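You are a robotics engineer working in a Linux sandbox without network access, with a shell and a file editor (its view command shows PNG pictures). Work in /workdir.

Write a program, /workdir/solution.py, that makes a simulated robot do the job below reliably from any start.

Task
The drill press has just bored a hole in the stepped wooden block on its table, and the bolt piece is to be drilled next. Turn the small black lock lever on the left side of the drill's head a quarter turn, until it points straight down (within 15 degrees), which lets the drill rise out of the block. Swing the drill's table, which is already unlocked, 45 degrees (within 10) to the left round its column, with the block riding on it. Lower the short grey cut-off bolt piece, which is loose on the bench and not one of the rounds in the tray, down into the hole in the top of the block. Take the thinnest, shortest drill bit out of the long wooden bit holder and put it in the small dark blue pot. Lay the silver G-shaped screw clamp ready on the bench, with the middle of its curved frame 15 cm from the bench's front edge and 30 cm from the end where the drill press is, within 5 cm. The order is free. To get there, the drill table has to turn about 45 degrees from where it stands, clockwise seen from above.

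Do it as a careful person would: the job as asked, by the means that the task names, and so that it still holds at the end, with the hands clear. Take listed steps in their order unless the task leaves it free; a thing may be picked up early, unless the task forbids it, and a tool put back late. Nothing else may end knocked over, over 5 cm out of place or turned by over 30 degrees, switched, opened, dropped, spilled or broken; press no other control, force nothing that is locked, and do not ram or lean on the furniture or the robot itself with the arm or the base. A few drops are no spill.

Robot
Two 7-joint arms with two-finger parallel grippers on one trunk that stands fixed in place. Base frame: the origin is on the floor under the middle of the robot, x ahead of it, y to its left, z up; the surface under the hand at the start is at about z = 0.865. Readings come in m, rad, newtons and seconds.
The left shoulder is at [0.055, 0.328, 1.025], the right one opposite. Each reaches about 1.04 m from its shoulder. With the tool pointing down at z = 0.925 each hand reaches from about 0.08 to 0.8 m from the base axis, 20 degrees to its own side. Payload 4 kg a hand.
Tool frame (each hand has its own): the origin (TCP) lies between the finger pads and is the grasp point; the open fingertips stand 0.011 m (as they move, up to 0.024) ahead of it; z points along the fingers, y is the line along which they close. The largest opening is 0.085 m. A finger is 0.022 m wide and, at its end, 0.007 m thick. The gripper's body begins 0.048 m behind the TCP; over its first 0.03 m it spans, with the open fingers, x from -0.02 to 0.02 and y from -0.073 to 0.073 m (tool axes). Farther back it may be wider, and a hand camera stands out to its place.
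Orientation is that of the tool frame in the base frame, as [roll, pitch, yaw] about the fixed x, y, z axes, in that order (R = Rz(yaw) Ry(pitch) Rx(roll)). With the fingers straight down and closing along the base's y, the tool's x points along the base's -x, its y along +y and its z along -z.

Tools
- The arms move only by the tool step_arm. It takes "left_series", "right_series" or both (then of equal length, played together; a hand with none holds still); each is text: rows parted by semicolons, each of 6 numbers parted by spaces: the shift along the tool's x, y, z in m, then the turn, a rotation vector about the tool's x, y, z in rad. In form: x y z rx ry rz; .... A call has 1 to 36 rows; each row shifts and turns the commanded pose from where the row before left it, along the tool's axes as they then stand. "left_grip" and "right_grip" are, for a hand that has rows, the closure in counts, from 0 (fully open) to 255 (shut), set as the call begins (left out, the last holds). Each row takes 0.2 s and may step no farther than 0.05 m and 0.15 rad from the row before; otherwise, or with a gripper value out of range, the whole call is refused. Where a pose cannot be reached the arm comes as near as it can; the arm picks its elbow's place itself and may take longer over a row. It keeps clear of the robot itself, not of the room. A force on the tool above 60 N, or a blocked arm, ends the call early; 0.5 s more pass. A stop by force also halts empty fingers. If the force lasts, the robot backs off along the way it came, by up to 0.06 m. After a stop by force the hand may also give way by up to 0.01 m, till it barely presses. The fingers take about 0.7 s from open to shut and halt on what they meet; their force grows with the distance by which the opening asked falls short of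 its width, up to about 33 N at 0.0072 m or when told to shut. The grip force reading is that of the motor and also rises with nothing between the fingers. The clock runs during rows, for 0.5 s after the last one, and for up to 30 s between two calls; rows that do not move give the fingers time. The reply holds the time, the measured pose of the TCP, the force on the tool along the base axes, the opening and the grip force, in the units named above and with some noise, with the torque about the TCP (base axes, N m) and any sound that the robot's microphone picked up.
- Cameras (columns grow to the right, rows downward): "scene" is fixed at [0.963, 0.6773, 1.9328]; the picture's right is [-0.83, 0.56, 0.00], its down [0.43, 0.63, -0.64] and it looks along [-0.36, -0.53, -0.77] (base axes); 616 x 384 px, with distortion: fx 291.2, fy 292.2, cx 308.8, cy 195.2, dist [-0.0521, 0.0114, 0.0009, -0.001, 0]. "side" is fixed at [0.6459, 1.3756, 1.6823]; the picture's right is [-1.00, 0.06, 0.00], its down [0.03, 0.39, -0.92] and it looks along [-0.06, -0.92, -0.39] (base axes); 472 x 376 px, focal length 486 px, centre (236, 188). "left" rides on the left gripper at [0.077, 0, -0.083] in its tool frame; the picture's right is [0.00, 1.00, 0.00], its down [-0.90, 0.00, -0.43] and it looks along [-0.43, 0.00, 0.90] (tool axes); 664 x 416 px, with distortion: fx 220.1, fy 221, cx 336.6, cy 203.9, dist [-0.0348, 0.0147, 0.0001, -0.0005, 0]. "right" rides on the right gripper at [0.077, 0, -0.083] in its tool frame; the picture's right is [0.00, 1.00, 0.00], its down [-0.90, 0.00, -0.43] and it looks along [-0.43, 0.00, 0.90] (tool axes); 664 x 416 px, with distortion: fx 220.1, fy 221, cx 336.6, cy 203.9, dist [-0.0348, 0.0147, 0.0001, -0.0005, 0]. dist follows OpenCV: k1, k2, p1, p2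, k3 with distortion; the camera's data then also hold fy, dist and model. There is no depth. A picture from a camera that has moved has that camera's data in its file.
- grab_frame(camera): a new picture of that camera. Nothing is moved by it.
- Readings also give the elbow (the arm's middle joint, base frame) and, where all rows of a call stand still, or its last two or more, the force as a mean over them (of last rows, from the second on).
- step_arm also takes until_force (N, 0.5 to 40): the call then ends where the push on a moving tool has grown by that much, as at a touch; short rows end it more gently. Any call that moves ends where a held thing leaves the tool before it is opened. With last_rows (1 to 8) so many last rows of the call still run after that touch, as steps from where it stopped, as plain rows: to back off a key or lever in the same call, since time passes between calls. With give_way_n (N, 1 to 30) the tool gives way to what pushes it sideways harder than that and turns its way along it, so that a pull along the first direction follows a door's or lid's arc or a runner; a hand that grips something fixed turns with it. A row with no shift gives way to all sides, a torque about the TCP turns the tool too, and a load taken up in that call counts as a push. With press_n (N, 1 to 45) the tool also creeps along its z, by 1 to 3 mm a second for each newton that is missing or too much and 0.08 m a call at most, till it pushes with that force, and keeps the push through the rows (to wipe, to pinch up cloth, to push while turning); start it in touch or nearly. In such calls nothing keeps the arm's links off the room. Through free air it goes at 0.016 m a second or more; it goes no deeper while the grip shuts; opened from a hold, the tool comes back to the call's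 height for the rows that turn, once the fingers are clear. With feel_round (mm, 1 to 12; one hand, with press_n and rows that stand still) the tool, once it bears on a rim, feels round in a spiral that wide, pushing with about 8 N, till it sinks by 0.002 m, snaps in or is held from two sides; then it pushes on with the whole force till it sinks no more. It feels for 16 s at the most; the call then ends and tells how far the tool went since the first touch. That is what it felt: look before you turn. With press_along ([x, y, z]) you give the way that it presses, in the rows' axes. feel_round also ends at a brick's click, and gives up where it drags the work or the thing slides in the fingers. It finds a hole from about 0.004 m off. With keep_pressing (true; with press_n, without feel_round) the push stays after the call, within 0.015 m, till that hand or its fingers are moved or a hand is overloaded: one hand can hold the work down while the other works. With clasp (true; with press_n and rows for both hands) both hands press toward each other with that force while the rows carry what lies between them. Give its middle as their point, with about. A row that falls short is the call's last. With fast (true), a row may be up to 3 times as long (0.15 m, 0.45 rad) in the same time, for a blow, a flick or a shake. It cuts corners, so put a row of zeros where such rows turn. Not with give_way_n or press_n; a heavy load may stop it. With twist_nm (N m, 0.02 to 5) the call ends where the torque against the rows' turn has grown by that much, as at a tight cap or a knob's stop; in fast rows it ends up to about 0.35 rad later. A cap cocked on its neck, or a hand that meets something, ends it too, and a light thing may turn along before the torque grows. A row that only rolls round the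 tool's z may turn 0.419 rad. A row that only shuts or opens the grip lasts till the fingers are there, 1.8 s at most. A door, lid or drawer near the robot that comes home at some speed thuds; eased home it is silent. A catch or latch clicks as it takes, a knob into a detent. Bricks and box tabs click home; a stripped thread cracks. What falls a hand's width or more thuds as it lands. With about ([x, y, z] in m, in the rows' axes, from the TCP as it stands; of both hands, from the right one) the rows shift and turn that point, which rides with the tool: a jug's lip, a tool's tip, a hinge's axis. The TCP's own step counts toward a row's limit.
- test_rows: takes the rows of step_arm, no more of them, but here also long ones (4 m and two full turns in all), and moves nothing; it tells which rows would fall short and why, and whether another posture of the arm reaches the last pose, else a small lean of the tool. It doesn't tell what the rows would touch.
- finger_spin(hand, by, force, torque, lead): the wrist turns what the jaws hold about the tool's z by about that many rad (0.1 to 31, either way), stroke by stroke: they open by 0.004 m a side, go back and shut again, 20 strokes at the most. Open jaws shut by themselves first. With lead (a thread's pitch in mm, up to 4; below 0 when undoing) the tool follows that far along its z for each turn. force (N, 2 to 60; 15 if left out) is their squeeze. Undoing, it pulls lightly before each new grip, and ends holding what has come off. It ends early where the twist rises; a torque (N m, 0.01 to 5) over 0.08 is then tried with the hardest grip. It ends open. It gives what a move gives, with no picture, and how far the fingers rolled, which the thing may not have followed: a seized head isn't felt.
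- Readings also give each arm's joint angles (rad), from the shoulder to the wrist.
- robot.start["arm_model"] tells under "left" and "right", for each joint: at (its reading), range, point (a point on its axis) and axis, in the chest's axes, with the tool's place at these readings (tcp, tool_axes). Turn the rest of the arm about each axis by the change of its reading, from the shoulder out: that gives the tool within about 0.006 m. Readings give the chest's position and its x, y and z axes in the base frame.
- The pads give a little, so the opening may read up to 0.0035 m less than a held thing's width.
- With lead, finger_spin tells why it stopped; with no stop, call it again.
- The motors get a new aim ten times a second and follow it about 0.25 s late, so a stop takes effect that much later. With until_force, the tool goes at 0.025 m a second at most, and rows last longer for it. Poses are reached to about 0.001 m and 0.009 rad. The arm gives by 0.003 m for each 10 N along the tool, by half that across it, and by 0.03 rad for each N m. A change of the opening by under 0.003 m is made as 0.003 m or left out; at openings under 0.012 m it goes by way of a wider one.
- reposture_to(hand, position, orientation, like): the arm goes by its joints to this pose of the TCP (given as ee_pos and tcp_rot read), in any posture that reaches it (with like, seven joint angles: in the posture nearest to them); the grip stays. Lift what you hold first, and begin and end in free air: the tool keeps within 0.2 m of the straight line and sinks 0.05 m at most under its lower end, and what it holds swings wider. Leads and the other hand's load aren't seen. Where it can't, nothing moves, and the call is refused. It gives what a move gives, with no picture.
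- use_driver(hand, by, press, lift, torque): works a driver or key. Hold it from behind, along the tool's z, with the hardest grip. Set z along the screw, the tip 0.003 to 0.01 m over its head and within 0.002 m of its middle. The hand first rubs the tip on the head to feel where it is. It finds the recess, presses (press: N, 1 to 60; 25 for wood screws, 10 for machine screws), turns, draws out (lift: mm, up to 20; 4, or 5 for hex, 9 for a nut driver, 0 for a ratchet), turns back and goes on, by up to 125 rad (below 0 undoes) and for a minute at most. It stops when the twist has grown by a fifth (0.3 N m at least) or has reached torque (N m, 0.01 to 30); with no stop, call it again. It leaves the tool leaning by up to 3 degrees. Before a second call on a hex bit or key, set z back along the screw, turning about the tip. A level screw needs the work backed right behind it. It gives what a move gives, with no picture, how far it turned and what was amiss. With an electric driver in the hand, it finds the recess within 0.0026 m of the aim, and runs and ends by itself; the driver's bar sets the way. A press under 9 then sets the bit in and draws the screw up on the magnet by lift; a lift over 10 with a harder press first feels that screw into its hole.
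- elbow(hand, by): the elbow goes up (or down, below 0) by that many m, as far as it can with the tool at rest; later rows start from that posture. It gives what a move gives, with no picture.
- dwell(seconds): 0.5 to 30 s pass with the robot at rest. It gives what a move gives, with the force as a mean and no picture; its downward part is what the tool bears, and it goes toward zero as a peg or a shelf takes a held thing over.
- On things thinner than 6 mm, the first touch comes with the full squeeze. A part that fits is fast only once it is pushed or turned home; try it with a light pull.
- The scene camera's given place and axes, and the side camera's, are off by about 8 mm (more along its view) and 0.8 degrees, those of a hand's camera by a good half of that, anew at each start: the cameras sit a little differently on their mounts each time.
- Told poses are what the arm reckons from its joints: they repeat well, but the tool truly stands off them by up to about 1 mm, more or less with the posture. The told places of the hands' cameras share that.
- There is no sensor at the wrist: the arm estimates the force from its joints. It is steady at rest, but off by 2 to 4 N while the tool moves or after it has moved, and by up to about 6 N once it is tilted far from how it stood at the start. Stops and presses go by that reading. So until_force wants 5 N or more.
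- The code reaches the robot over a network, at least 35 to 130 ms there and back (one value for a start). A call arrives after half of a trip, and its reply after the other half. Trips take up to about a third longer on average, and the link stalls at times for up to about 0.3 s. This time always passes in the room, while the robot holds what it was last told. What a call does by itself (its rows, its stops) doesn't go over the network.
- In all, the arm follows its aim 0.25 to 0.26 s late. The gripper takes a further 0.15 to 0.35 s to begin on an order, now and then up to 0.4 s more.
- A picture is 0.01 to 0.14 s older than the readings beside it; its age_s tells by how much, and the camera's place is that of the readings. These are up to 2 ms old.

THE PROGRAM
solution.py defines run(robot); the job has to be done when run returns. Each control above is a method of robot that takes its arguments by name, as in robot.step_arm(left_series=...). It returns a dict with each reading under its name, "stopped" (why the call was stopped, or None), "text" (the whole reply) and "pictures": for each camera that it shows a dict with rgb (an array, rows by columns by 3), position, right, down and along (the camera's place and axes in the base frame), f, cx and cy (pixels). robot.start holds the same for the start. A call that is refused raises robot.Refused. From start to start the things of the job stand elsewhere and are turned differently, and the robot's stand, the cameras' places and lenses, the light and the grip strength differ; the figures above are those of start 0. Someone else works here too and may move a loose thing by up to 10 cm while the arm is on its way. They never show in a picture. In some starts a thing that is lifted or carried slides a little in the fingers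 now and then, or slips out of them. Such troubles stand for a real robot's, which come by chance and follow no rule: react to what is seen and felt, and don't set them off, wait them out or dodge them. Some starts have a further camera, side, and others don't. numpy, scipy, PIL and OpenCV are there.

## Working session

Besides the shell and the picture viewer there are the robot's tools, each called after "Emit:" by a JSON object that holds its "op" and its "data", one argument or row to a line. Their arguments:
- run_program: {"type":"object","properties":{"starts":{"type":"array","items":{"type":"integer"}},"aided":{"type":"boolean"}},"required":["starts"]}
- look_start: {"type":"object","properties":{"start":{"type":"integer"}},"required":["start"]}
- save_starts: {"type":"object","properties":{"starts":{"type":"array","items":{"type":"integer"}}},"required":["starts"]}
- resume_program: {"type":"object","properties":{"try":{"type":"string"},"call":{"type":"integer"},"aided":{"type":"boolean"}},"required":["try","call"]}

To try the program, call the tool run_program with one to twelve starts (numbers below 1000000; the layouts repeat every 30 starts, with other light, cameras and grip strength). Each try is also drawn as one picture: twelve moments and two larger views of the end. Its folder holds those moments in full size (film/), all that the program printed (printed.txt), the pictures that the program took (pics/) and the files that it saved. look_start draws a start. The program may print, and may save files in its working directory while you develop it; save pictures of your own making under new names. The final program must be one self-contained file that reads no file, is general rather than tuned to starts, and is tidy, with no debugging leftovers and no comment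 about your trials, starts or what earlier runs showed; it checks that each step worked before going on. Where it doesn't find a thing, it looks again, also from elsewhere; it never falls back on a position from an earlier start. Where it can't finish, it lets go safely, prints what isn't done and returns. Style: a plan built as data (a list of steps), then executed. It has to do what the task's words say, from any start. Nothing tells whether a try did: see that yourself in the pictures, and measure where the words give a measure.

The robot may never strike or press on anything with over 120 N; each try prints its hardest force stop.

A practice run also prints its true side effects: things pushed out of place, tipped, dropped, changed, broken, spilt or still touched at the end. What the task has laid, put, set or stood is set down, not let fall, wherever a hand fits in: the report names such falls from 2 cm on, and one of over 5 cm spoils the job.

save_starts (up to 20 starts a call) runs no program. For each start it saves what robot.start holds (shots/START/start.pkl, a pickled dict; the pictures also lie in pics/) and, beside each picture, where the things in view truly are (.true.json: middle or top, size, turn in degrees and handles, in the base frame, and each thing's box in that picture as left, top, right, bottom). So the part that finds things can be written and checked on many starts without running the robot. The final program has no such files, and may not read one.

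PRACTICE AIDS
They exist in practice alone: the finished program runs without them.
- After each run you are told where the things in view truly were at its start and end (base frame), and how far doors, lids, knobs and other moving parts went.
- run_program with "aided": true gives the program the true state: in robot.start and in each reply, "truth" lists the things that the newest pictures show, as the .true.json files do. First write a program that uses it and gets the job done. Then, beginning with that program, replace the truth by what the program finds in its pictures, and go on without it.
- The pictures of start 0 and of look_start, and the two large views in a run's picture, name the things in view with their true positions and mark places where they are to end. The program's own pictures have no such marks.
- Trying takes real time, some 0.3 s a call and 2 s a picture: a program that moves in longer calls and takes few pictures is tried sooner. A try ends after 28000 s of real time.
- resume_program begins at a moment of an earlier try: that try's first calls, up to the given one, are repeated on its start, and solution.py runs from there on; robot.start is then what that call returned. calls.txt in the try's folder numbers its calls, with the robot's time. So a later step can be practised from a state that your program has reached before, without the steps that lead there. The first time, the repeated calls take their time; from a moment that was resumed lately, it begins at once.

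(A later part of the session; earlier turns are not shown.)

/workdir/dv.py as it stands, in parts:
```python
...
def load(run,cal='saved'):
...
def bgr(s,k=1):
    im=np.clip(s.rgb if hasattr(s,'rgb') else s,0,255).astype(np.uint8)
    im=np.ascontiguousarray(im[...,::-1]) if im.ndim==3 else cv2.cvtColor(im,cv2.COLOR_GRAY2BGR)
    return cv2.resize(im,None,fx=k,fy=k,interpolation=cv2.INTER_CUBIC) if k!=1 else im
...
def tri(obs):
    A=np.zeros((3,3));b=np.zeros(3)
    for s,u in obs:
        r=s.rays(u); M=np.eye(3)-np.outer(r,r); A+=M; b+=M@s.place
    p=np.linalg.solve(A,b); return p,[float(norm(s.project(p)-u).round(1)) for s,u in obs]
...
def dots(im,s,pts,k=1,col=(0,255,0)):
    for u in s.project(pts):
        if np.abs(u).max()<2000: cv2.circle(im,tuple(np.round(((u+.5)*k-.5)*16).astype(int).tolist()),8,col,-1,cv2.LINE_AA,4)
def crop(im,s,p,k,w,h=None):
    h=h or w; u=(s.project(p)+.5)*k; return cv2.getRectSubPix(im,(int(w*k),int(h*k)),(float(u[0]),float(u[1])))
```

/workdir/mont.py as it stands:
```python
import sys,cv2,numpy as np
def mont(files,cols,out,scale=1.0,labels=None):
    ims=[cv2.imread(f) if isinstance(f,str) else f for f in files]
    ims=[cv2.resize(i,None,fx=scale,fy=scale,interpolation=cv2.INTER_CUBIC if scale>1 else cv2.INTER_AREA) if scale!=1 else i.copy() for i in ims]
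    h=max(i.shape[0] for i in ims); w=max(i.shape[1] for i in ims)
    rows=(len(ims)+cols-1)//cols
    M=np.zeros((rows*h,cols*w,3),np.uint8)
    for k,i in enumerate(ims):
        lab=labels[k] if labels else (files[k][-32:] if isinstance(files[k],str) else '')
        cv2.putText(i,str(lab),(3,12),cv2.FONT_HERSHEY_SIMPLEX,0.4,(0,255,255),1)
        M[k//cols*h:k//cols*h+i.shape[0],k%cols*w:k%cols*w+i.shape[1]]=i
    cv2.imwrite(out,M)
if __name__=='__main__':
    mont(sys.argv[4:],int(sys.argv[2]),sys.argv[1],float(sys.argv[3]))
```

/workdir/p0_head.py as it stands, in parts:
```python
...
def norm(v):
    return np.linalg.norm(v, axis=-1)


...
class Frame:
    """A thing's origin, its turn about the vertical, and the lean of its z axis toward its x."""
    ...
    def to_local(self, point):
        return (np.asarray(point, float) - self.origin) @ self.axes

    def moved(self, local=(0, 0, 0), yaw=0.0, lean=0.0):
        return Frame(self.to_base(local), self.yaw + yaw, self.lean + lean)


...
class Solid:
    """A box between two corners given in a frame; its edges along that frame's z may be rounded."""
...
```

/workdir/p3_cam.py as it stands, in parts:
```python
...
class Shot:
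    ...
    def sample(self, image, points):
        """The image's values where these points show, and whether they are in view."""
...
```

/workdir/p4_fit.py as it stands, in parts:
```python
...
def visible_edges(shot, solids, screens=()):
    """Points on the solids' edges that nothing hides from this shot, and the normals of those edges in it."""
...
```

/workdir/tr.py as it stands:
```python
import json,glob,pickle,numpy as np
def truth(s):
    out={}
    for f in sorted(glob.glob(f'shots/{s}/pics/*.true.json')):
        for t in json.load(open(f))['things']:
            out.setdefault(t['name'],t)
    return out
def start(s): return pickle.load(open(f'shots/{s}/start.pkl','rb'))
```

Emit:
{"op": "run_program", "data": {
  "starts": [0,17,10],
  "aided": true
}}

```text
start 0: the program ran to its end; ended at 74 s after 48 calls; force stops 0; side effects: none; picture: runs/009_start0/film.png
truly, at the start (base frame, m): quill lock lever middle [0.61, -0.253, 1.272], turned to 90.0 degrees (shut 0.0, open 90.0); drill table middle [0.676, -0.297, 0.978], turned to 0.0 degrees (shut 0.0, open 60.0); cut-off bolt piece middle [0.656, -0.183, 0.878], turned -9.0 degrees; holding block bore top [0.652, -0.311, 1.009], turned -90.0 degrees; 3 mm drill bit middle [0.91, 0.436, 0.903], turned 30.0 degrees; dip pot middle [0.851, 0.048, 0.89], turned 48.0 degrees; rusty screw clamp middle [0.547, 0.077, 0.877], turned -91.0 degrees; workbench top [0.65, 0.54, 0.865], turned -90.0 degrees; chuck sleeve middle [0.652, -0.311, 1.155], turned to 0.0 degrees (shut -290.0, open 700.0); 9.5 mm drill bit middle [0.652, -0.311, 1.089], turned -90.0 degrees; chuck collar middle [0.652, -0.311, 1.179], turned to -0.0 degrees (shut 0.0, open 360.0); vice screw middle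 [0.57, 0.369, 0.908], turned to -0.0 degrees (shut -4200.0, open 3540.0); quill middle [0.652, -0.311, 1.256], slid to -0.0 (shut -0.036, open 0.014); split holding block middle [0.652, -0.305, 1.01], turned -90.0 degrees; vice jaw middle [0.57, 0.46, 0.897], slid to -0.0 (shut -0.035, open 0.03); drill vice middle [0.57, 0.447, 0.893], turned -90.0 degrees
truly, at the end (base frame, m): quill lock lever middle [0.61, -0.253, 1.272], turned to 90.0 degrees (shut 0.0, open 90.0); drill table middle [0.676, -0.297, 0.978], turned to 0.0 degrees (shut 0.0, open 60.0); holding block bore top [0.652, -0.311, 1.009], turned -90.0 degrees; 3 mm drill bit middle [0.91, 0.436, 0.903], turned 30.0 degrees; dip pot middle [0.851, 0.048, 0.89], turned 48.0 degrees; rusty screw clamp middle [0.547, 0.077, 0.877], turned -91.0 degrees; workbench top [0.65, 0.54, 0.865], turned -90.0 degrees; start button middle [0.589, -0.297, 1.289], slid to -0.0 (shut 0.0, open 0.004); speed dial middle [0.582, -0.317, 1.319], turned to -0.0 degrees (shut 0.0, open 220.0); quill middle [0.652, -0.311, 1.256], slid to -0.0 (shut -0.036, open 0.014); stop button middle [0.592, -0.335, 1.289], slid to -0.0 (shut 0.0, open 0.004); chuck collar middle [0.652, -0.311, 1.179], turned to -0.0 degrees (shut 0.0, open 360.0); chuck sleeve middle [0.652, -0.311, 1.155], turned to 0.0 degrees (shut -290.0, open 700.0); 9.5 mm drill bit middle [0.652, -0.311, 1.089], turned -90.0 degrees; feed handle middle [0.692, -0.393, 1.298], turned to -0.0 degrees (shut -122.0, open 48.0); belt guard lid middle [0.786, -0.299, 1.409], turned to -0.0 degrees (shut 0.0, open 105.0)
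truly, parts that move: quill lock lever turns from 0 (shut) to 90 (open) degrees: 90 at the start, 90 to 90 on the way, 90 at the end; drill table turns from 0 (shut) to 60 (open) degrees: 0 at the start, 0 to 0 on the way, 0 at the end; chuck sleeve turns from -290 (shut) to 700 (open) degrees: 0 at the start, 0 to 0 on the way, 0 at the end; chuck collar turns from 0 (shut) to 360 (open) degrees: -0 at the start, -0 to -0 on the way, -0 at the end; vice screw turns from -4200 (shut) to 3540 (open) degrees: -0 at the start, -0 to -0 on the way, -0 at the end; quill slides from -36 (shut) to 14 (open) mm: -0 at the start, -0 to -0 on the way, -0 at the end; vice jaw slides from -35 (shut) to 30 (open) mm: -0 at the start, -0 to -0 on the way, -0 at the end; clamp pad slides from -34 (shut) to 58 (open) mm: 0 at the start, 0 to 0 on the way, 0 at the end
s left 7.1 [0.46 0.27 1.27] [ 0.2   0.01 -0.98] [-3.9  1.3 13.7 -9.9 -6.5 -2.3] 1
s left 10.4 [0.42 0.08 1.19] [-0.05  0.04 -1.  ] [-3.4  1.   8.8 -9.7 -6.7  0.3] 3
s left 14.2 [0.64 0.1  1.19] [ 0.35 -0.13 -0.93] [ -3.5   0.9   9.  -10.   -6.5   0.2] 5
s left 17.9 [0.68 0.31 1.19] [ 0.25  0.03 -0.97] [ -3.7   1.1   8.  -10.1  -6.3  -0.3] 9
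bit left 22.1 [0.78 0.41 1.07] [ 0.51  0.11 -0.85] [ -3.8   0.8   8.4 -10.6  -6.2  -0.7] 12
bit left 25.9 [0.78 0.47 1.07] [ 0.51 -0.11 -0.86] [ -3.7   0.8   8.3 -10.5  -6.3  -0.8] 16
pot left 31.1 [0.73 0.06 1.1 ] [ 0.36 -0.02 -0.93] [ -3.7   0.8   8.5 -10.5  -6.2  -0.7] 18
clamp left 35.9 [0.53 0.09 1.12] [-0.05  0.03 -1.  ] [ -3.7   0.8   8.4 -10.5  -6.3  -0.6] 21
s left 43.0 [0.39 0.65 1.3 ] [ 0.01  0.02 -1.  ] [ -3.7   0.8   8.7 -10.4  -6.3  -0.4] 24
s right 50.7 [ 0.37 -0.17  1.25] [ 0.12  0.04 -0.99] [4.2 2.7 0.3 0.9 2.7 0.5] 1
s right 54.2 [0.36 0.02 1.19] [ 0.02  0.02 -1.  ] [4.9 2.5 3.  0.4 2.7 0.3] 3
bolt right 58.7 [ 0.63 -0.19  1.14] [-0.05 -0.   -1.  ] [5.  2.7 3.2 0.9 2.7 0. ] 6
s right 63.0 [ 0.43 -0.17  1.19] [ 0.48 -0.23 -0.85] [ 4.9  2.7  3.3  0.7  2.9 -0.1] 10
table right 66.8 [ 0.52 -0.11  1.19] [ 0.38 -0.55 -0.74] [ 4.9  2.5  3.4  0.4  2.9 -0.2] 13
lever right 70.9 [ 0.49 -0.03  1.35] [ 0.46 -0.8  -0.39] [ 4.9  2.5  3.4  0.4  2.9 -0.2] 13
lever right 73.8 [ 0.53 -0.09  1.37] [ 0.42 -0.73 -0.54] [ 4.9  2.5  3.4  0.4  2.9 -0.2] 13

start 17: the program ran to its end; ended at 75 s after 49 calls; force stops 0; side effects: none; picture: runs/009_start17/film.png
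truly, at the start (base frame, m): quill lock lever middle [0.66, -0.453, 1.272], turned to 90.0 degrees (shut 0.0, open 90.0); drill table middle [0.726, -0.497, 0.978], turned to 0.0 degrees (shut 0.0, open 60.0); cut-off bolt piece middle [0.488, -0.35, 0.878], turned -3.0 degrees; holding block bore top [0.702, -0.511, 1.009], turned -90.0 degrees; dip pot middle [0.778, -0.074, 0.89], turned -126.0 degrees; rusty screw clamp middle [0.602, -0.055, 0.877], turned -90.0 degrees; workbench top [0.7, 0.34, 0.865], turned -90.0 degrees; vice jaw middle [0.62, 0.26, 0.897], slid to -0.0 (shut -0.035, open 0.03); start button middle [0.639, -0.497, 1.289], slid to -0.0 (shut 0.0, open 0.004); clamp screw middle [0.565, -0.161, 0.878], turned to -0.0 degrees (shut -6120.0, open 10440.0); drill vice middle [0.62, 0.247, 0.893], turned -90.0 degrees; speed dial middle [0.632, -0.517, 1.319], turned to -0.0 degrees (shut 0.0, open 220.0); vice screw middle [0.62, 0.169, 0.908], turned to -0.0 degrees (shut -4200.0, open 3540.0); stop button middle [0.642, -0.535, 1.289], slid to -0.0 (shut 0.0, open 0.004); chuck sleeve middle [0.702, -0.511, 1.155], turned to 0.0 degrees (shut -290.0, open 700.0); pine offcut middle [0.6, 0.49, 0.875], turned -78.0 degrees
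truly, at the end (base frame, m): quill lock lever middle [0.66, -0.453, 1.272], turned to 90.0 degrees (shut 0.0, open 90.0); drill table middle [0.726, -0.497, 0.978], turned to 0.0 degrees (shut 0.0, open 60.0); cut-off bolt piece middle [0.488, -0.35, 0.878], turned -3.0 degrees; holding block bore top [0.702, -0.511, 1.009], turned -90.0 degrees; dip pot middle [0.778, -0.074, 0.89], turned -126.0 degrees; rusty screw clamp middle [0.602, -0.055, 0.877], turned -90.0 degrees; workbench top [0.7, 0.34, 0.865], turned -90.0 degrees; start button middle [0.639, -0.497, 1.289], slid to -0.0 (shut 0.0, open 0.004); speed dial middle [0.632, -0.517, 1.319], turned to -0.0 degrees (shut 0.0, open 220.0); quill middle [0.702, -0.511, 1.256], slid to -0.0 (shut -0.036, open 0.014); stop button middle [0.642, -0.535, 1.289], slid to -0.0 (shut 0.0, open 0.004); chuck collar middle [0.702, -0.511, 1.179], turned to -0.0 degrees (shut 0.0, open 360.0); chuck sleeve middle [0.702, -0.511, 1.155], turned to 0.0 degrees (shut -290.0, open 700.0); 9.5 mm drill bit middle [0.702, -0.511, 1.089], turned -90.0 degrees; feed handle middle [0.742, -0.593, 1.298], turned to -0.0 degrees (shut -122.0, open 48.0); belt guard lid middle [0.836, -0.499, 1.409], turned to -0.0 degrees (shut 0.0, open 105.0)
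truly, parts that move: quill lock lever turns from 0 (shut) to 90 (open) degrees: 90 at the start, 90 to 90 on the way, 90 at the end; drill table turns from 0 (shut) to 60 (open) degrees: 0 at the start, 0 to 0 on the way, 0 at the end; vice jaw slides from -35 (shut) to 30 (open) mm: -0 at the start, -0 to -0 on the way, -0 at the end; start button slides from 0 (shut) to 4 (open) mm: -0 at the start, -0 to -0 on the way, -0 at the end; clamp screw turns from -6120 (shut) to 10440 (open) degrees: -0 at the start, -0 to -0 on the way, -0 at the end; speed dial turns from 0 (shut) to 220 (open) degrees: -0 at the start, -0 to -0 on the way, -0 at the end; vice screw turns from -4200 (shut) to 3540 (open) degrees: -0 at the start, -0 to -0 on the way, -0 at the end; stop button slides from 0 (shut) to 4 (open) mm: -0 at the start, -0 to -0 on the way, -0 at the end
s left 7.2 [0.61 0.08 1.3 ] [ 0.   -0.01 -1.  ] [-5.7  1.2  9.  -0.6  5.9 -1.2] 1
s left 10.7 [ 0.48 -0.11  1.19] [-0.05  0.02 -1.  ] [-3.5  0.2  1.7 -1.4  6.1  3.6] 3
s left 14.5 [ 0.69 -0.09  1.19] [ 0.35 -0.13 -0.93] [-4.1  0.5  2.5 -1.3  6.6  4.1] 4
s left 18.3 [0.66 0.11 1.16] [ 0.46  0.03 -0.89] [-4.5  1.   2.6 -0.9  6.8  4.7] 7
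bit left 22.6 [0.82 0.21 1.08] [ 0.51  0.12 -0.85] [-4.7  0.5  2.3 -2.2  6.9  4. ] 10
bit left 27.4 [0.87 0.29 1.1 ] [ 0.3  -0.15 -0.94] [-4.9  0.4  2.1 -2.7  7.1  3.7] 14
pot left 32.5 [ 0.67 -0.01  1.11] [ 0.32 -0.18 -0.93] [-4.9  0.5  1.9 -2.7  7.3  3.7] 18
clamp left 36.5 [ 0.59 -0.04  1.13] [-0.05  0.02 -1.  ] [-4.9  0.5  1.9 -2.7  7.3  3.8] 22
s left 43.3 [0.39 0.65 1.31] [ 0.03  0.01 -1.  ] [-4.5  0.5  2.  -2.7  6.9  4.6] 25
s right 51.3 [ 0.43 -0.36  1.25] [ 0.12  0.03 -0.99] [0.4 2.9 2.9 2.9 3.2 9.4] 1
s right 54.7 [ 0.41 -0.17  1.19] [ 0.03  0.02 -1.  ] [0.2 2.9 3.2 2.9 3.5 7. ] 3
bolt right 58.5 [ 0.47 -0.35  1.09] [-0.04  0.   -1.  ] [0.1 2.6 1.7 2.  3.6 8.2] 6
s right 62.4 [ 0.55 -0.39  1.23] [ 0.31 -0.15 -0.94] [0.1 2.4 2.2 1.7 3.6 8.3] 10
table right 66.6 [ 0.58 -0.31  1.19] [ 0.38 -0.55 -0.74] [0.1 2.2 2.4 1.3 3.6 8.5] 13
lever right 70.8 [ 0.49 -0.27  1.35] [ 0.65 -0.65 -0.39] [0.1 2.2 2.4 1.3 3.6 8.5] 13
lever right 74.5 [ 0.63 -0.27  1.37] [ 0.22 -0.81 -0.54] [0.1 2.2 2.4 1.3 3.6 8.5] 13

start 10: the program ran to its end; ended at 84 s after 48 calls; force stops 0; side effects: none; picture: runs/009_start10/film.png
truly, at the start (base frame, m): quill lock lever middle [0.61, -0.103, 1.272], turned to 90.0 degrees (shut 0.0, open 90.0); drill table middle [0.676, -0.147, 0.978], turned to 0.0 degrees (shut 0.0, open 60.0); cut-off bolt piece middle [0.395, 0.069, 0.878], turned -165.0 degrees; holding block bore top [0.652, -0.161, 1.009], turned -90.0 degrees; 3 mm drill bit middle [0.91, 0.586, 0.903], turned 30.0 degrees; dip pot middle [1.056, 0.251, 0.89], turned 17.0 degrees; rusty screw clamp middle [0.552, 0.295, 0.877], turned -90.0 degrees; workbench top [0.65, 0.69, 0.865], turned -90.0 degrees; clamp pad middle [0.515, 0.284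, 0.877], slid to 0.0 (shut -0.034, open 0.058); clamp screw middle [0.515, 0.189, 0.878], turned to -0.0 degrees (shut -6120.0, open 10440.0); start button middle [0.589, -0.147, 1.289], slid to -0.0 (shut 0.0, open 0.004); speed dial middle [0.582, -0.167, 1.319], turned to -0.0 degrees (shut 0.0, open 220.0); chuck sleeve middle [0.652, -0.161, 1.155], turned to 0.0 degrees (shut -290.0, open 700.0); 9.5 mm drill bit middle [0.652, -0.161, 1.089], turned -90.0 degrees; chuck collar middle [0.652, -0.161, 1.179], turned to -0.0 degrees (shut 0.0, open 360.0); vice screw middle [0.57, 0.519, 0.908], turned to -0.0 degrees (shut -4200.0, open 3540.0)
truly, at the end (base frame, m): quill lock lever middle [0.61, -0.103, 1.272], turned to 90.0 degrees (shut 0.0, open 90.0); drill table middle [0.676, -0.147, 0.978], turned to 0.0 degrees (shut 0.0, open 60.0); holding block bore top [0.652, -0.161, 1.009], turned -90.0 degrees; 3 mm drill bit middle [0.91, 0.586, 0.903], turned 30.0 degrees; dip pot middle [1.056, 0.251, 0.89], turned 17.0 degrees; rusty screw clamp middle [0.552, 0.295, 0.877], turned -90.0 degrees; workbench top [0.65, 0.69, 0.865], turned -90.0 degrees; start button middle [0.589, -0.147, 1.289], slid to -0.0 (shut 0.0, open 0.004); speed dial middle [0.582, -0.167, 1.319], turned to -0.0 degrees (shut 0.0, open 220.0); stop button middle [0.592, -0.185, 1.289], slid to -0.0 (shut 0.0, open 0.004); quill middle [0.652, -0.161, 1.256], slid to -0.0 (shut -0.036, open 0.014); chuck collar middle [0.652, -0.161, 1.179], turned to -0.0 degrees (shut 0.0, open 360.0); chuck sleeve middle [0.652, -0.161, 1.155], turned to 0.0 degrees (shut -290.0, open 700.0); feed handle middle [0.692, -0.243, 1.298], turned to -0.0 degrees (shut -122.0, open 48.0); 9.5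 mm drill bit middle [0.652, -0.161, 1.089], turned -90.0 degrees; belt guard lid middle [0.786, -0.149, 1.409], turned to -0.0 degrees (shut 0.0, open 105.0)
truly, parts that move: quill lock lever turns from 0 (shut) to 90 (open) degrees: 90 at the start, 90 to 90 on the way, 90 at the end; drill table turns from 0 (shut) to 60 (open) degrees: 0 at the start, 0 to 0 on the way, 0 at the end; clamp pad slides from -34 (shut) to 58 (open) mm: 0 at the start, 0 to 0 on the way, 0 at the end; clamp screw turns from -6120 (shut) to 10440 (open) degrees: -0 at the start, -0 to -0 on the way, -0 at the end; start button slides from 0 (shut) to 4 (open) mm: -0 at the start, -0 to -0 on the way, -0 at the end; speed dial turns from 0 (shut) to 220 (open) degrees: -0 at the start, -0 to -0 on the way, -0 at the end; chuck sleeve turns from -290 (shut) to 700 (open) degrees: 0 at the start, 0 to 0 on the way, 0 at the end; chuck collar turns from 0 (shut) to 360 (open) degrees: -0 at the start, -0 to -0 on the way, -0 at the end
s the left hand fell short of a pose (out of reach)
s left 16.3 [0.43 0.23 1.19] [-0.05  0.02 -1.  ] [ 0.6 -0.1  7.6  6.   5.9  0.6] 1
s left 20.1 [0.64 0.25 1.19] [ 0.35 -0.14 -0.93] [ 1.  -0.4  5.2  5.1  6.  -0.8] 3
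s left 23.9 [0.68 0.45 1.19] [ 0.27  0.01 -0.96] [ 1.  -0.5  5.7  4.6  5.7 -0.4] 5
bit left 28.8 [0.8  0.5  1.07] [ 0.43  0.32 -0.84] [ 1.  -0.7  5.9  4.2  5.7 -0.6] 7
bit left 34.0 [0.78 0.59 1.07] [ 0.53 -0.04 -0.85] [ 1.  -0.9  6.   3.9  5.7 -1.3] 10
pot left 39.3 [0.88 0.26 1.2 ] [ 0.38 -0.03 -0.92] [ 1.2 -0.9  6.1  3.8  5.3 -0.9] 12
clamp left 45.1 [0.53 0.3  1.12] [-0.05 -0.01 -1.  ] [ 1.  -0.6  6.1  4.2  5.5 -0.8] 14
s left 50.6 [0.39 0.65 1.3 ] [ 0.03  0.03 -1.  ] [ 0.8 -0.4  5.8  4.7  6.2 -0.6] 18
s right 60.2 [ 0.38 -0.02  1.25] [ 0.12  0.03 -0.99] [ 2.8  5.7 -0.3  3.5  0.9  3.7] 1
s right 63.8 [0.36 0.17 1.18] [ 0.03  0.02 -1.  ] [3.4 6.9 4.3 5.1 3.7 0. ] 3
bolt right 67.8 [0.32 0.07 1.08] [ 0.18 -0.   -0.98] [ 2.5  5.7  3.6  2.2  4.5 -0.4] 6
s right 72.1 [ 0.44 -0.02  1.18] [ 0.48 -0.23 -0.85] [2.5 5.5 3.2 1.7 4.2 0. ] 10
table right 75.8 [ 0.48 -0.    1.19] [ 0.51 -0.43 -0.74] [2.6 5.4 3.1 1.5 4.2 0.3] 12
lever right 80.1 [ 0.36 -0.07  1.34] [ 0.91 -0.16 -0.39] [2.6 5.4 3.  1.3 4.1 0.2] 14
lever right 83.5 [ 0.44 -0.06  1.37] [ 0.81 -0.22 -0.54] [2.6 5.3 3.  1.3 4.2 0.2] 17
```

```bash
cd /workdir; head -c 1500 runs/009_start10/calls.txt; python -c "
from tr import *
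print(start(10)['left_joint angles'], start(10)['arm_model']['left']['range'])"; cat > t8.py <<'E'
from dv import *
S=load('009_start10'); mont([bgr(s) for s in S[2:]],4,'v/a.png',0.72,[s.tag for s in S[2:]])
E
python t8.py
```

```text
1 3.0 s step_arm
2 14.3 s reposture_to
3 15.1 s step_arm
4 16.3 s dwell
5 16.4 s grab_frame
6 19.0 s step_arm
7 20.1 s dwell
8 20.3 s grab_frame
9 22.8 s step_arm
10 23.9 s dwell
11 24.1 s grab_frame
12 27.6 s step_arm
13 28.8 s dwell
14 28.9 s grab_frame
15 32.8 s step_arm
16 34.0 s dwell
17 34.1 s grab_frame
18 38.2 s step_arm
19 39.3 s dwell
20 39.4 s grab_frame
21 43.9 s step_arm
22 45.1 s dwell
23 45.3 s grab_frame
24 49.5 s step_arm
25 50.6 s dwell
26 50.7 s grab_frame
27 58.2 s reposture_to
28 59.1 s step_arm
29 60.2 s dwell
30 60.3 s grab_frame
31 62.7 s step_arm
32 63.8 s dwell
33 64.0 s grab_frame
34 66.7 s step_arm
35 67.8 s dwell
36 68.0 s grab_frame
37 71.0 s step_arm
38 72.1 s dwell
39 72.3 s grab_frame
40 74.7 s step_arm
41 75.8 s dwell
42 75.9 s grab_frame
43 79.0 s step_arm
44 80.1 s dwell
45 80.2 s grab_frame
46 82.4 s step_arm
47 83.5 s dwell
48 83.6 s grab_frame
[-1.909, -0.375, -1.339, 1.567, -0.367, 1.656, -2.588] [[-3.05433, 3.05433], [-2.19911, 2.19911], [-3.05433, 3.05433], [0.03491, 2.53073], [-3.05433, 3.05433], [-2.04204, 2.04204], [-3.05433, 3.05433]]
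```

View /workdir/v/a.png

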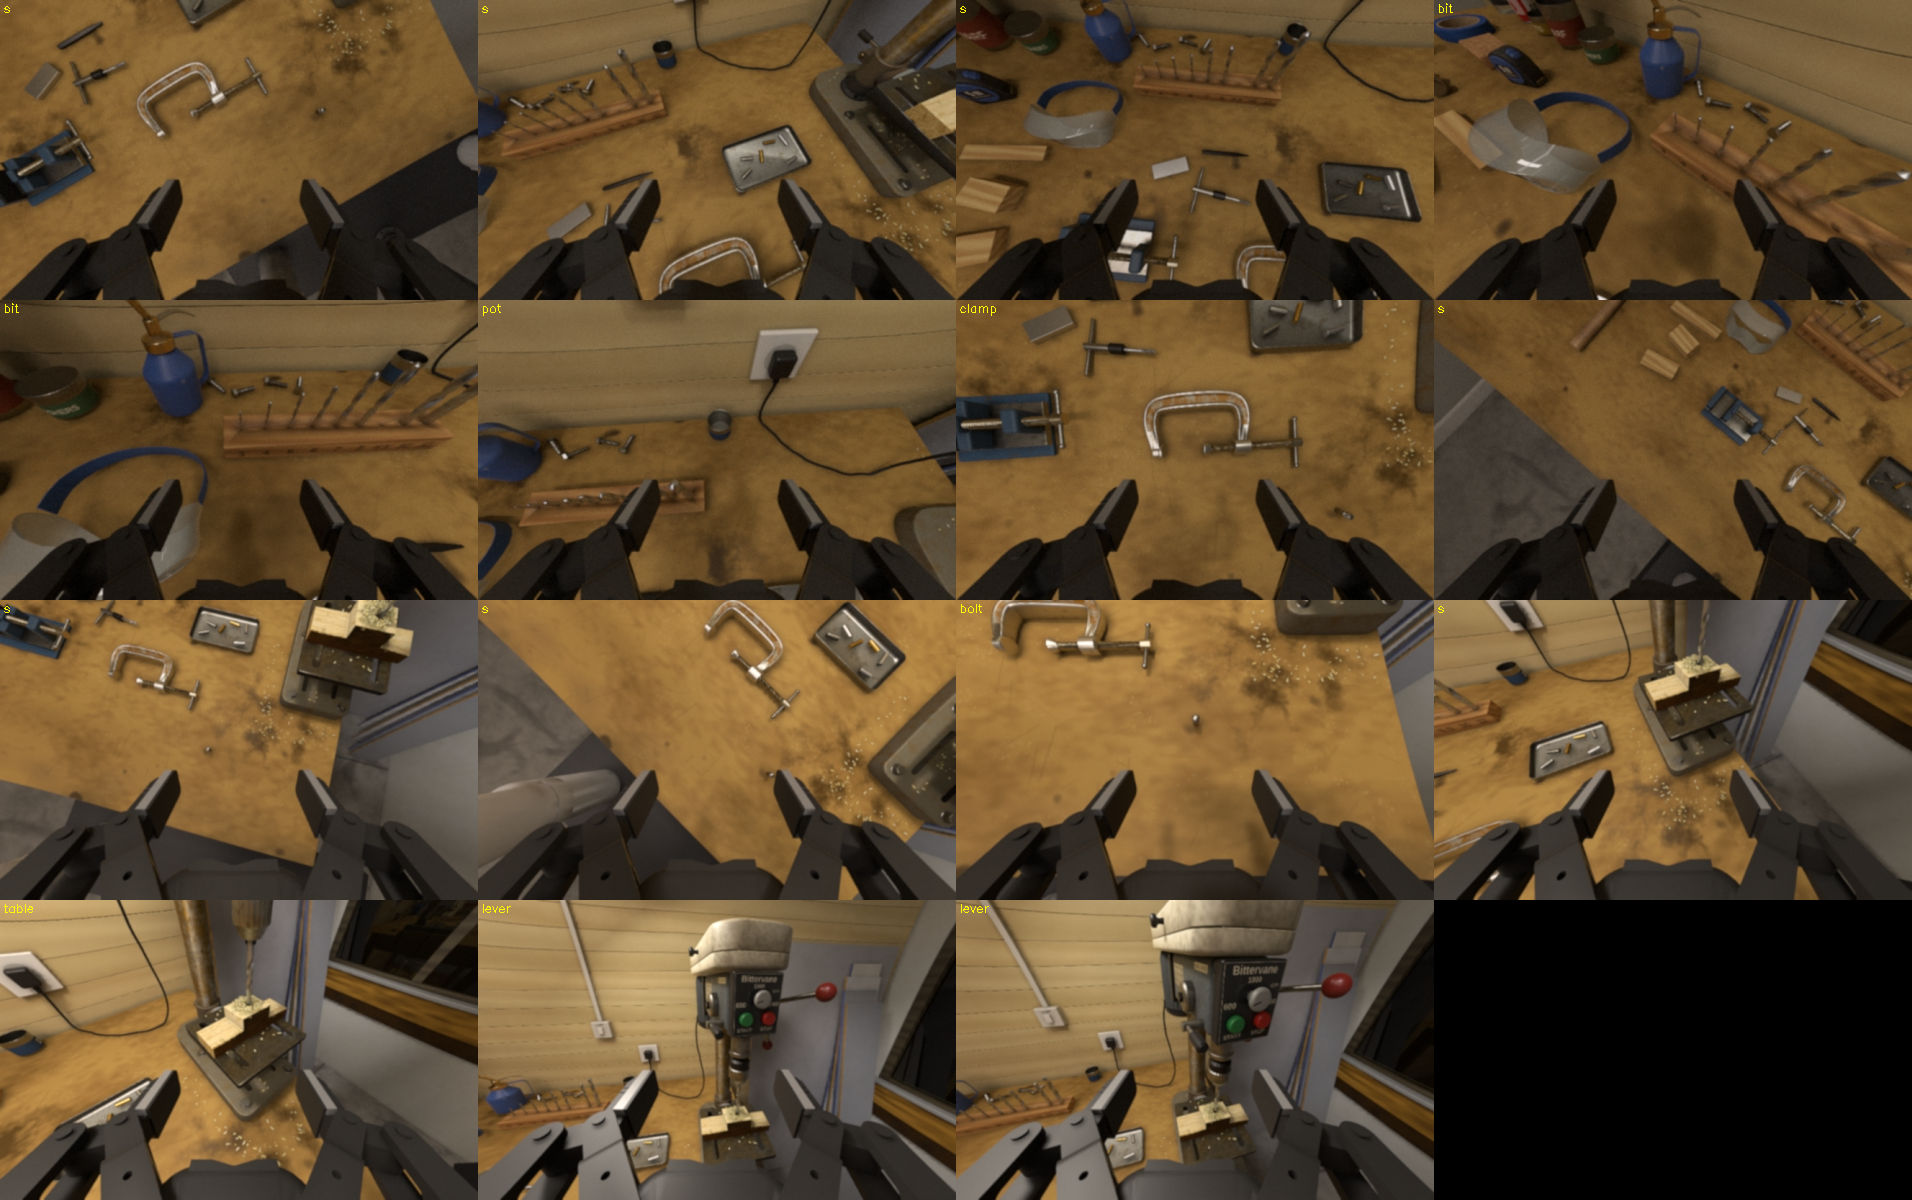

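```bash
cd /workdir && cat > t8.py <<'E'
from dv import *
S=load('009_start0'); R=[s for s in S if s.hand=='right']
print([(i,s.tag) for i,s in enumerate(R)])
mont([bgr(R[i]) for i in (4,5,6,7)],2,'v/a.png',1.5)
E
python t8.py
```

```text
[(0, 'start'), (1, 's'), (2, 's'), (3, 'bolt'), (4, 's'), (5, 'table'), (6, 'lever'), (7, 'lever')]
```

View /workdir/v/a.png

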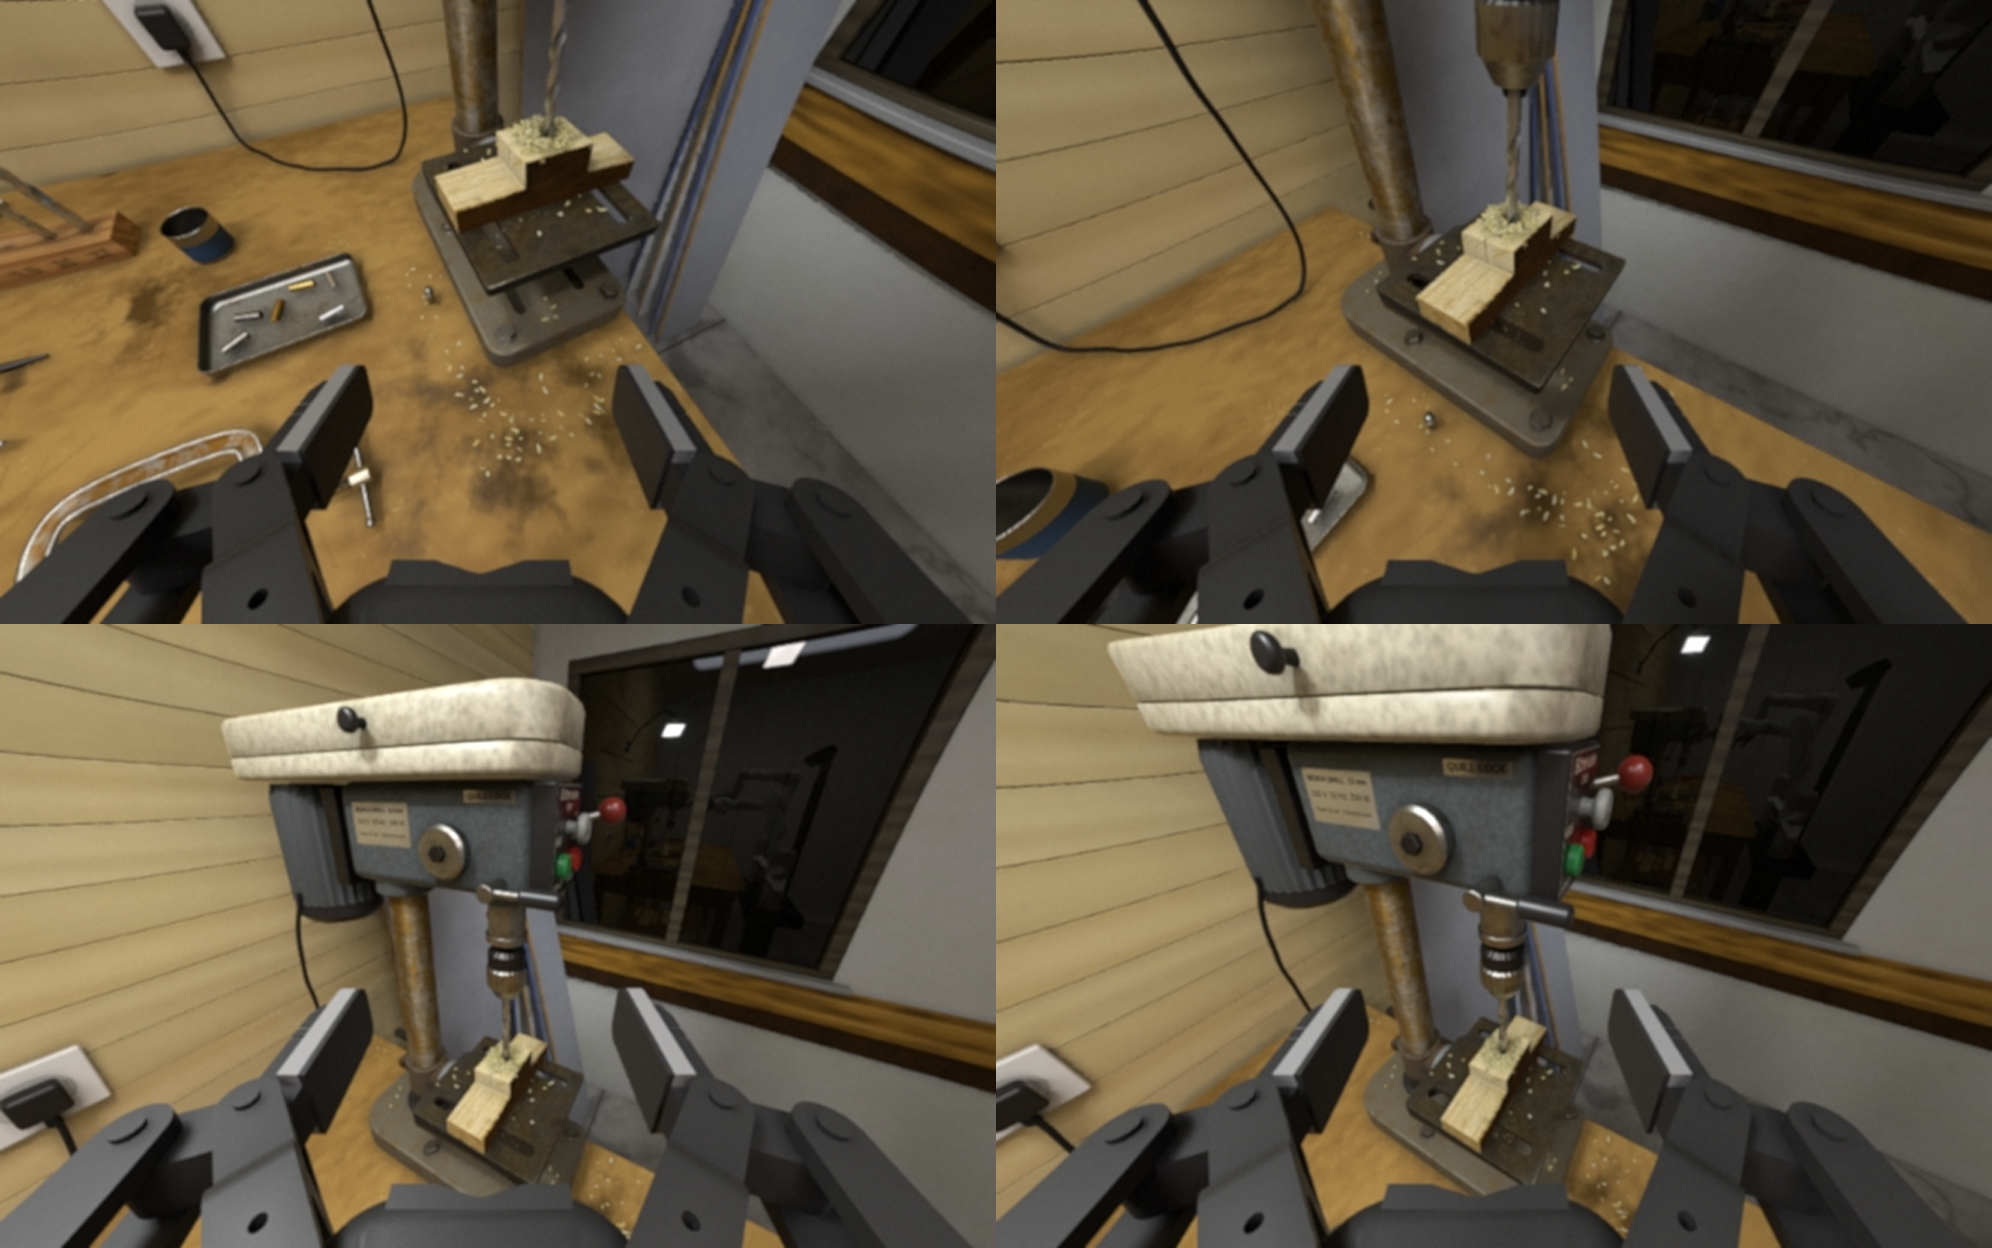

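```bash
cd /workdir && cat > t8.py <<'E'
from dv import *
S=load('009_start0'); R=[s for s in S if s.hand=='right']
def U(x,y): 
    i=(x>996)+2*(y>624); return R[4+i],(np.array([x%996,y%624])+.5)/1.5-.5
H=Frame(np.array([0.781,-0.3,0.865]),4.9)
for n,pts in dict(sill=[(848,987),(1857,943)],hub=[(484,894),(1472,900)],handle_end=[(559,903),(1570,915)],handle_start=[(521,898),(1520,907)],red=[(613,810),(1635,772)],knob=[(347,719),(1266,652)],nut=[(435,853),(1410,845)],green=[(564,866),(1575,860)],
  lab1=[(352,801),(1301,767)],lab2=[(410,849),(1378,830)],boardfoot=[(723,319),(1620,313)],blk1=[(435,177),(1417,301),(447,1123),(1442,1120)],blk2=[(457,211),(1468,323),(481,1139),(1478,1135)],blk3=[(634,161),(1575,214),(545,1043),(1544,1027)],
  top1=[(590,145),(1551,217)],top2=[(526,165),(1513,249)],tab1=[(490,289),(1540,386)],tab2=[(657,222),(1625,260)],potrim=[(182,220)]).items():
    if len(pts)<2: continue
    p,e=tri([U(*q) for q in pts]); print(n,p,H.to_local(p),e)
E
python t8.py
```

```text
sill [-0.0733 -1.4606  0.7332] [-0.9503 -1.0834 -0.1318] [0.8, 0.9]
hub [ 0.6358 -0.2436  1.2698] [-0.1398  0.0686  0.4048] [0.3, 0.4]
handle_end [ 0.5766 -0.2594  1.2677] [-0.2002  0.0579  0.4027] [0.3, 0.4]
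handle_start [ 0.606  -0.2517  1.269 ] [-0.1703  0.063   0.404 ] [0.0, 0.0]
red [ 0.5818 -0.4258  1.328 ] [-0.2092 -0.1083  0.463 ] [0.1, 0.1]
knob [ 0.7412 -0.2201  1.3975] [-0.0328  0.083   0.5325] [0.3, 0.5]
nut [ 0.6834 -0.2432  1.2982] [-0.0924  0.0649  0.4332] [0.2, 0.3]
green [ 0.5879 -0.2953  1.2883] [-0.192   0.0212  0.4233] [0.0, 0.0]
lab1 [ 0.7957 -0.2538  1.3376] [0.0186 0.0448 0.4726] [0.2, 0.2]
lab2 [ 0.7351 -0.2644  1.2949] [-0.0427  0.0394  0.4299] [0.7, 0.9]
boardfoot [ 0.6456 -1.2404  0.0478] [-0.2152 -0.9254 -0.8172] [0.7, 0.6]
blk1 [ 0.6745 -0.218   1.0061] [-0.0991  0.0908  0.1411] [1.6, 1.2, 0.8, 0.5]
blk2 [ 0.6321 -0.2238  1.0031] [-0.1418  0.0887  0.1381] [1.1, 1.5, 1.1, 1.9]
blk3 [ 0.6312 -0.3952  1.0014] [-0.1574 -0.0821  0.1364] [0.9, 1.4, 0.4, 0.5]
top1 [ 0.6297 -0.3385  1.0307] [-0.1541 -0.0254  0.1657] [0.4, 0.3]
top2 [ 0.6311 -0.2822  1.0299] [-0.1478  0.0306  0.1649] [1.3, 1.2]
tab1 [ 0.5667 -0.2213  0.9821] [-0.2068  0.0967  0.1171] [0.2, 0.2]
tab2 [ 0.566  -0.3754  0.9888] [-0.2207 -0.0567  0.1238] [0.2, 0.1]
```

```bash
cd /workdir && cat >> dv.py <<'E'
def escore(shots,solids,screens=()):
    t=0;n=0
    for s in shots:
        try: p,nm=visible_edges(s,solids,screens)
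        except Exception: continue
        if not len(p): continue
        pr=s.sample(s.edges,p)[0]; x,y=nm.T; ac=(pr*np.c_[x*x,2*x*y,y*y]).sum(1); sl=np.sqrt(np.maximum(2*ac-pr[:,0]-pr[:,2],0)); t+=(sl/(sl+.08)).sum(); n+=len(p)
    return t/max(n,1)
def dims(sets,x,make,steps=(0.002,0.001,0.0005),rng=3):
    x=np.array(x,float)
    f=lambda x: np.mean([escore(sh,*make(F,x)) for sh,F in sets])
    for st in steps:
        for i in range(len(x)):
            c=[x+np.eye(len(x))[i]*st*k for k in range(-rng,rng+1)]; v=[f(y) for y in c]; x=c[int(np.argmax(v))]
    return x,max(v)
def shift_of(n):
    import tr; return np.array(tr.truth(n%30)['workbench']['top'])-[0.65,0.54,0.865]
def draw(s,solids,k=2,screens=()):
    im=bgr(s,k); dots(im,s,visible_edges(s,solids,screens)[0],k); return im
E
cat > t8.py <<'E'
from dv import *
runs={n:load('009_start%d'%n) for n in (0,17,10)}
def sets(p,dist,yaw=0,org=(0.781,-0.3,0.865)):
    out=[]
    for n,S in runs.items():
        d=shift_of(n); q=np.array(p)+d
        out.append(([s for s in S if norm(s.place-q)<dist and s.sample(s.light,q[None])[1][0]],Frame(np.array(org)+d,yaw)))
    print([len(a) for a,b in out]); return out
def blk(F): return [Solid(F,(-0.153,-0.091,0.122),(-0.105,0.081,0.14)),Solid(F,(-0.153,-0.044,0.14),(-0.105,0.022,0.169))]
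tab=lambda F:Solid(F,(-0.216,-0.085,0.108),(-0.05,0.085,0.122))
A=sets((0.66,-0.28,0.95),0.5)
print('base',dims(A,[-0.235,-0.085,0.06,0.085,0.03,0.02],lambda F,x:([Solid(F,(x[0],x[1],0),(x[2],x[3],x[4]),x[5])],[tab(F)]+blk(F))))
print('table',dims(A,[-0.216,-0.082,0.110,-0.05,0.082,0.122],lambda F,x:([Solid(F,x[:3],x[3:6])],blk(F))))
print('block',dims(A,[-0.151,-0.107,-0.091,0.081,0.142,-0.041,0.019,0.168],lambda F,x:([Solid(F,(x[0],x[2],0.122),(x[1],x[3],x[4])),Solid(F,(x[0],x[5],x[4]),(x[1],x[6],x[7]))],[])))
print('col',dims(A,[0.025,0,0],lambda F,x:([rod(F.moved((x[1],x[2],0)),x[0],0.15,0.38)],[tab(F)]+blk(F))))
B=sets((0.63,-0.26,1.28),0.4,4.9)
print('head',dims(B,[-0.185,-0.042,0.395,0.04,0.042,0.49],lambda F,x:([Solid(F,x[:3],x[3:6],0.008)],[])))
print('cover',dims(B,[-0.19,-0.07,0.49,0.2,0.07,0.555,0.03],lambda F,x:([Solid(F,x[:3],x[3:6],x[6])],[])))
print('handle',dims(B,[-0.141,0.06,0.406,0.006,0.03,0.06],lambda F,x:([rod(F.moved(x[:3],180,90),x[3],x[4],x[5])],[]),(0.001,0.0005)))
print('disc',dims(B,[-0.0924,0.4332,0.024,0.044,0.058],lambda F,x:([rod(F.moved((x[0],0,x[1]),90,90),x[2],x[3],x[4])],[]),(0.001,0.0005)))
print('hub',dims(B,[-0.141,0.406,0.008,0.05,0.068],lambda F,x:([rod(F.moved((x[0],0,x[1]),90,90),x[2],x[3],x[4])],[]),(0.001,0.0005)))
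print('holder',dims(sets((0.91,0.4,0.9),0.45,0,(0.91,0.436,0.865)),[-0.024,-0.285,0.024,0.024,0.03],lambda F,x:([Solid(F,(x[0],x[1],0),x[2:5])],[])))
E
time python t8.py
```

```text
[8, 5, 6]
base (array([-0.235 , -0.0745,  0.0565,  0.0875,  0.0315,  0.0205]), np.float64(0.45139822794529133))
table (array([-0.216 , -0.0785,  0.1115, -0.047 ,  0.0835,  0.122 ]), np.float64(0.528451321180636))
block (array([-0.153, -0.103, -0.09 ,  0.081,  0.144, -0.039,  0.022,  0.168]), np.float64(0.5013091573517247))
col (array([0.023 , 0.001 , 0.0005]), np.float64(0.45597425635576033))
[2, 2, 2]
head (array([-0.188 , -0.0405,  0.3985,  0.042 ,  0.042 ,  0.49  ]), np.float64(0.6396896166181009))
cover (array([-0.1865, -0.0635,  0.496 ,  0.192 ,  0.0625,  0.5505,  0.038 ]), np.float64(0.5854238872900057))
handle (array([-0.142 ,  0.063 ,  0.405 ,  0.007 ,  0.0275,  0.06  ]), np.float64(0.4722304355574229))
disc (array([-0.0929,  0.4332,  0.023 ,  0.044 ,  0.058 ]), np.float64(0.5502623961185995))
hub (array([-0.1415,  0.406 ,  0.0075,  0.0455,  0.072 ]), np.float64(0.37531940665137803))
[4, 4, 4]
holder (array([-0.026, -0.282,  0.03 ,  0.025,  0.031]), np.float64(0.37768692267571224))
real	0m27.988s
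user	0m26.635s
sys	0m0.520s
```

```bash
cd /workdir && cat > t9.py <<'E'
from dv import *
S=load('009_start0'); R=[s for s in S if s.hand=='right']; L=[s for s in S if s.hand=='left']
F=Frame(np.array([0.781,-0.3,0.865])); H=F.moved(yaw=4.9)
so=[Solid(F,(-0.235,-0.08,0),(0.056,0.087,0.031),0.02),Solid(F,(-0.216,-0.08,0.111),(-0.047,0.083,0.122)),Solid(F,(-0.153,-0.09,0.122),(-0.103,0.081,0.144)),Solid(F,(-0.153,-0.039,0.144),(-0.103,0.022,0.168)),
rod(F,0.023,0.15,0.38),Solid(H,(-0.188,-0.042,0.398),(0.042,0.042,0.49),0.008),Solid(H,(-0.187,-0.063,0.496),(0.192,0.063,0.551),0.038),rod(H.moved((-0.142,0.063,0.405),180,90),0.007,0.0275,0.06),rod(H.moved((-0.093,0,0.433),90,90),0.023,0.044,0.058),rod(H.moved((-0.1415,0,0.406),90,90),0.0075,0.045,0.072)]
G=Frame(np.array([0.91,0.436,0.865])); ho=[Solid(G,(-0.026,-0.282,0),(0.028,0.025,0.031)),rod(G,0.0015,0.031,0.069)]
k=3
ims=[crop(draw(R[4],so,k),R[4],np.array([0.65,-0.29,0.96]),k,220,180),crop(draw(R[5],so,k),R[5],np.array([0.65,-0.29,0.96]),k,220,180),crop(draw(R[7],so,k),R[7],np.array([0.66,-0.26,1.29]),k,220,180),
crop(draw(L[4],ho,k),L[4],np.array([0.91,0.3,0.9]),k,220,180),crop(draw(L[5],ho,k),L[5],np.array([0.91,0.38,0.9]),k,220,180),crop(bgr(L[6],k),L[6],np.array([0.91,0.38,0.9]),k,220,180)]
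mont(ims,3,'v/a.png')
E
python t9.py
```

```text
(no output)
```

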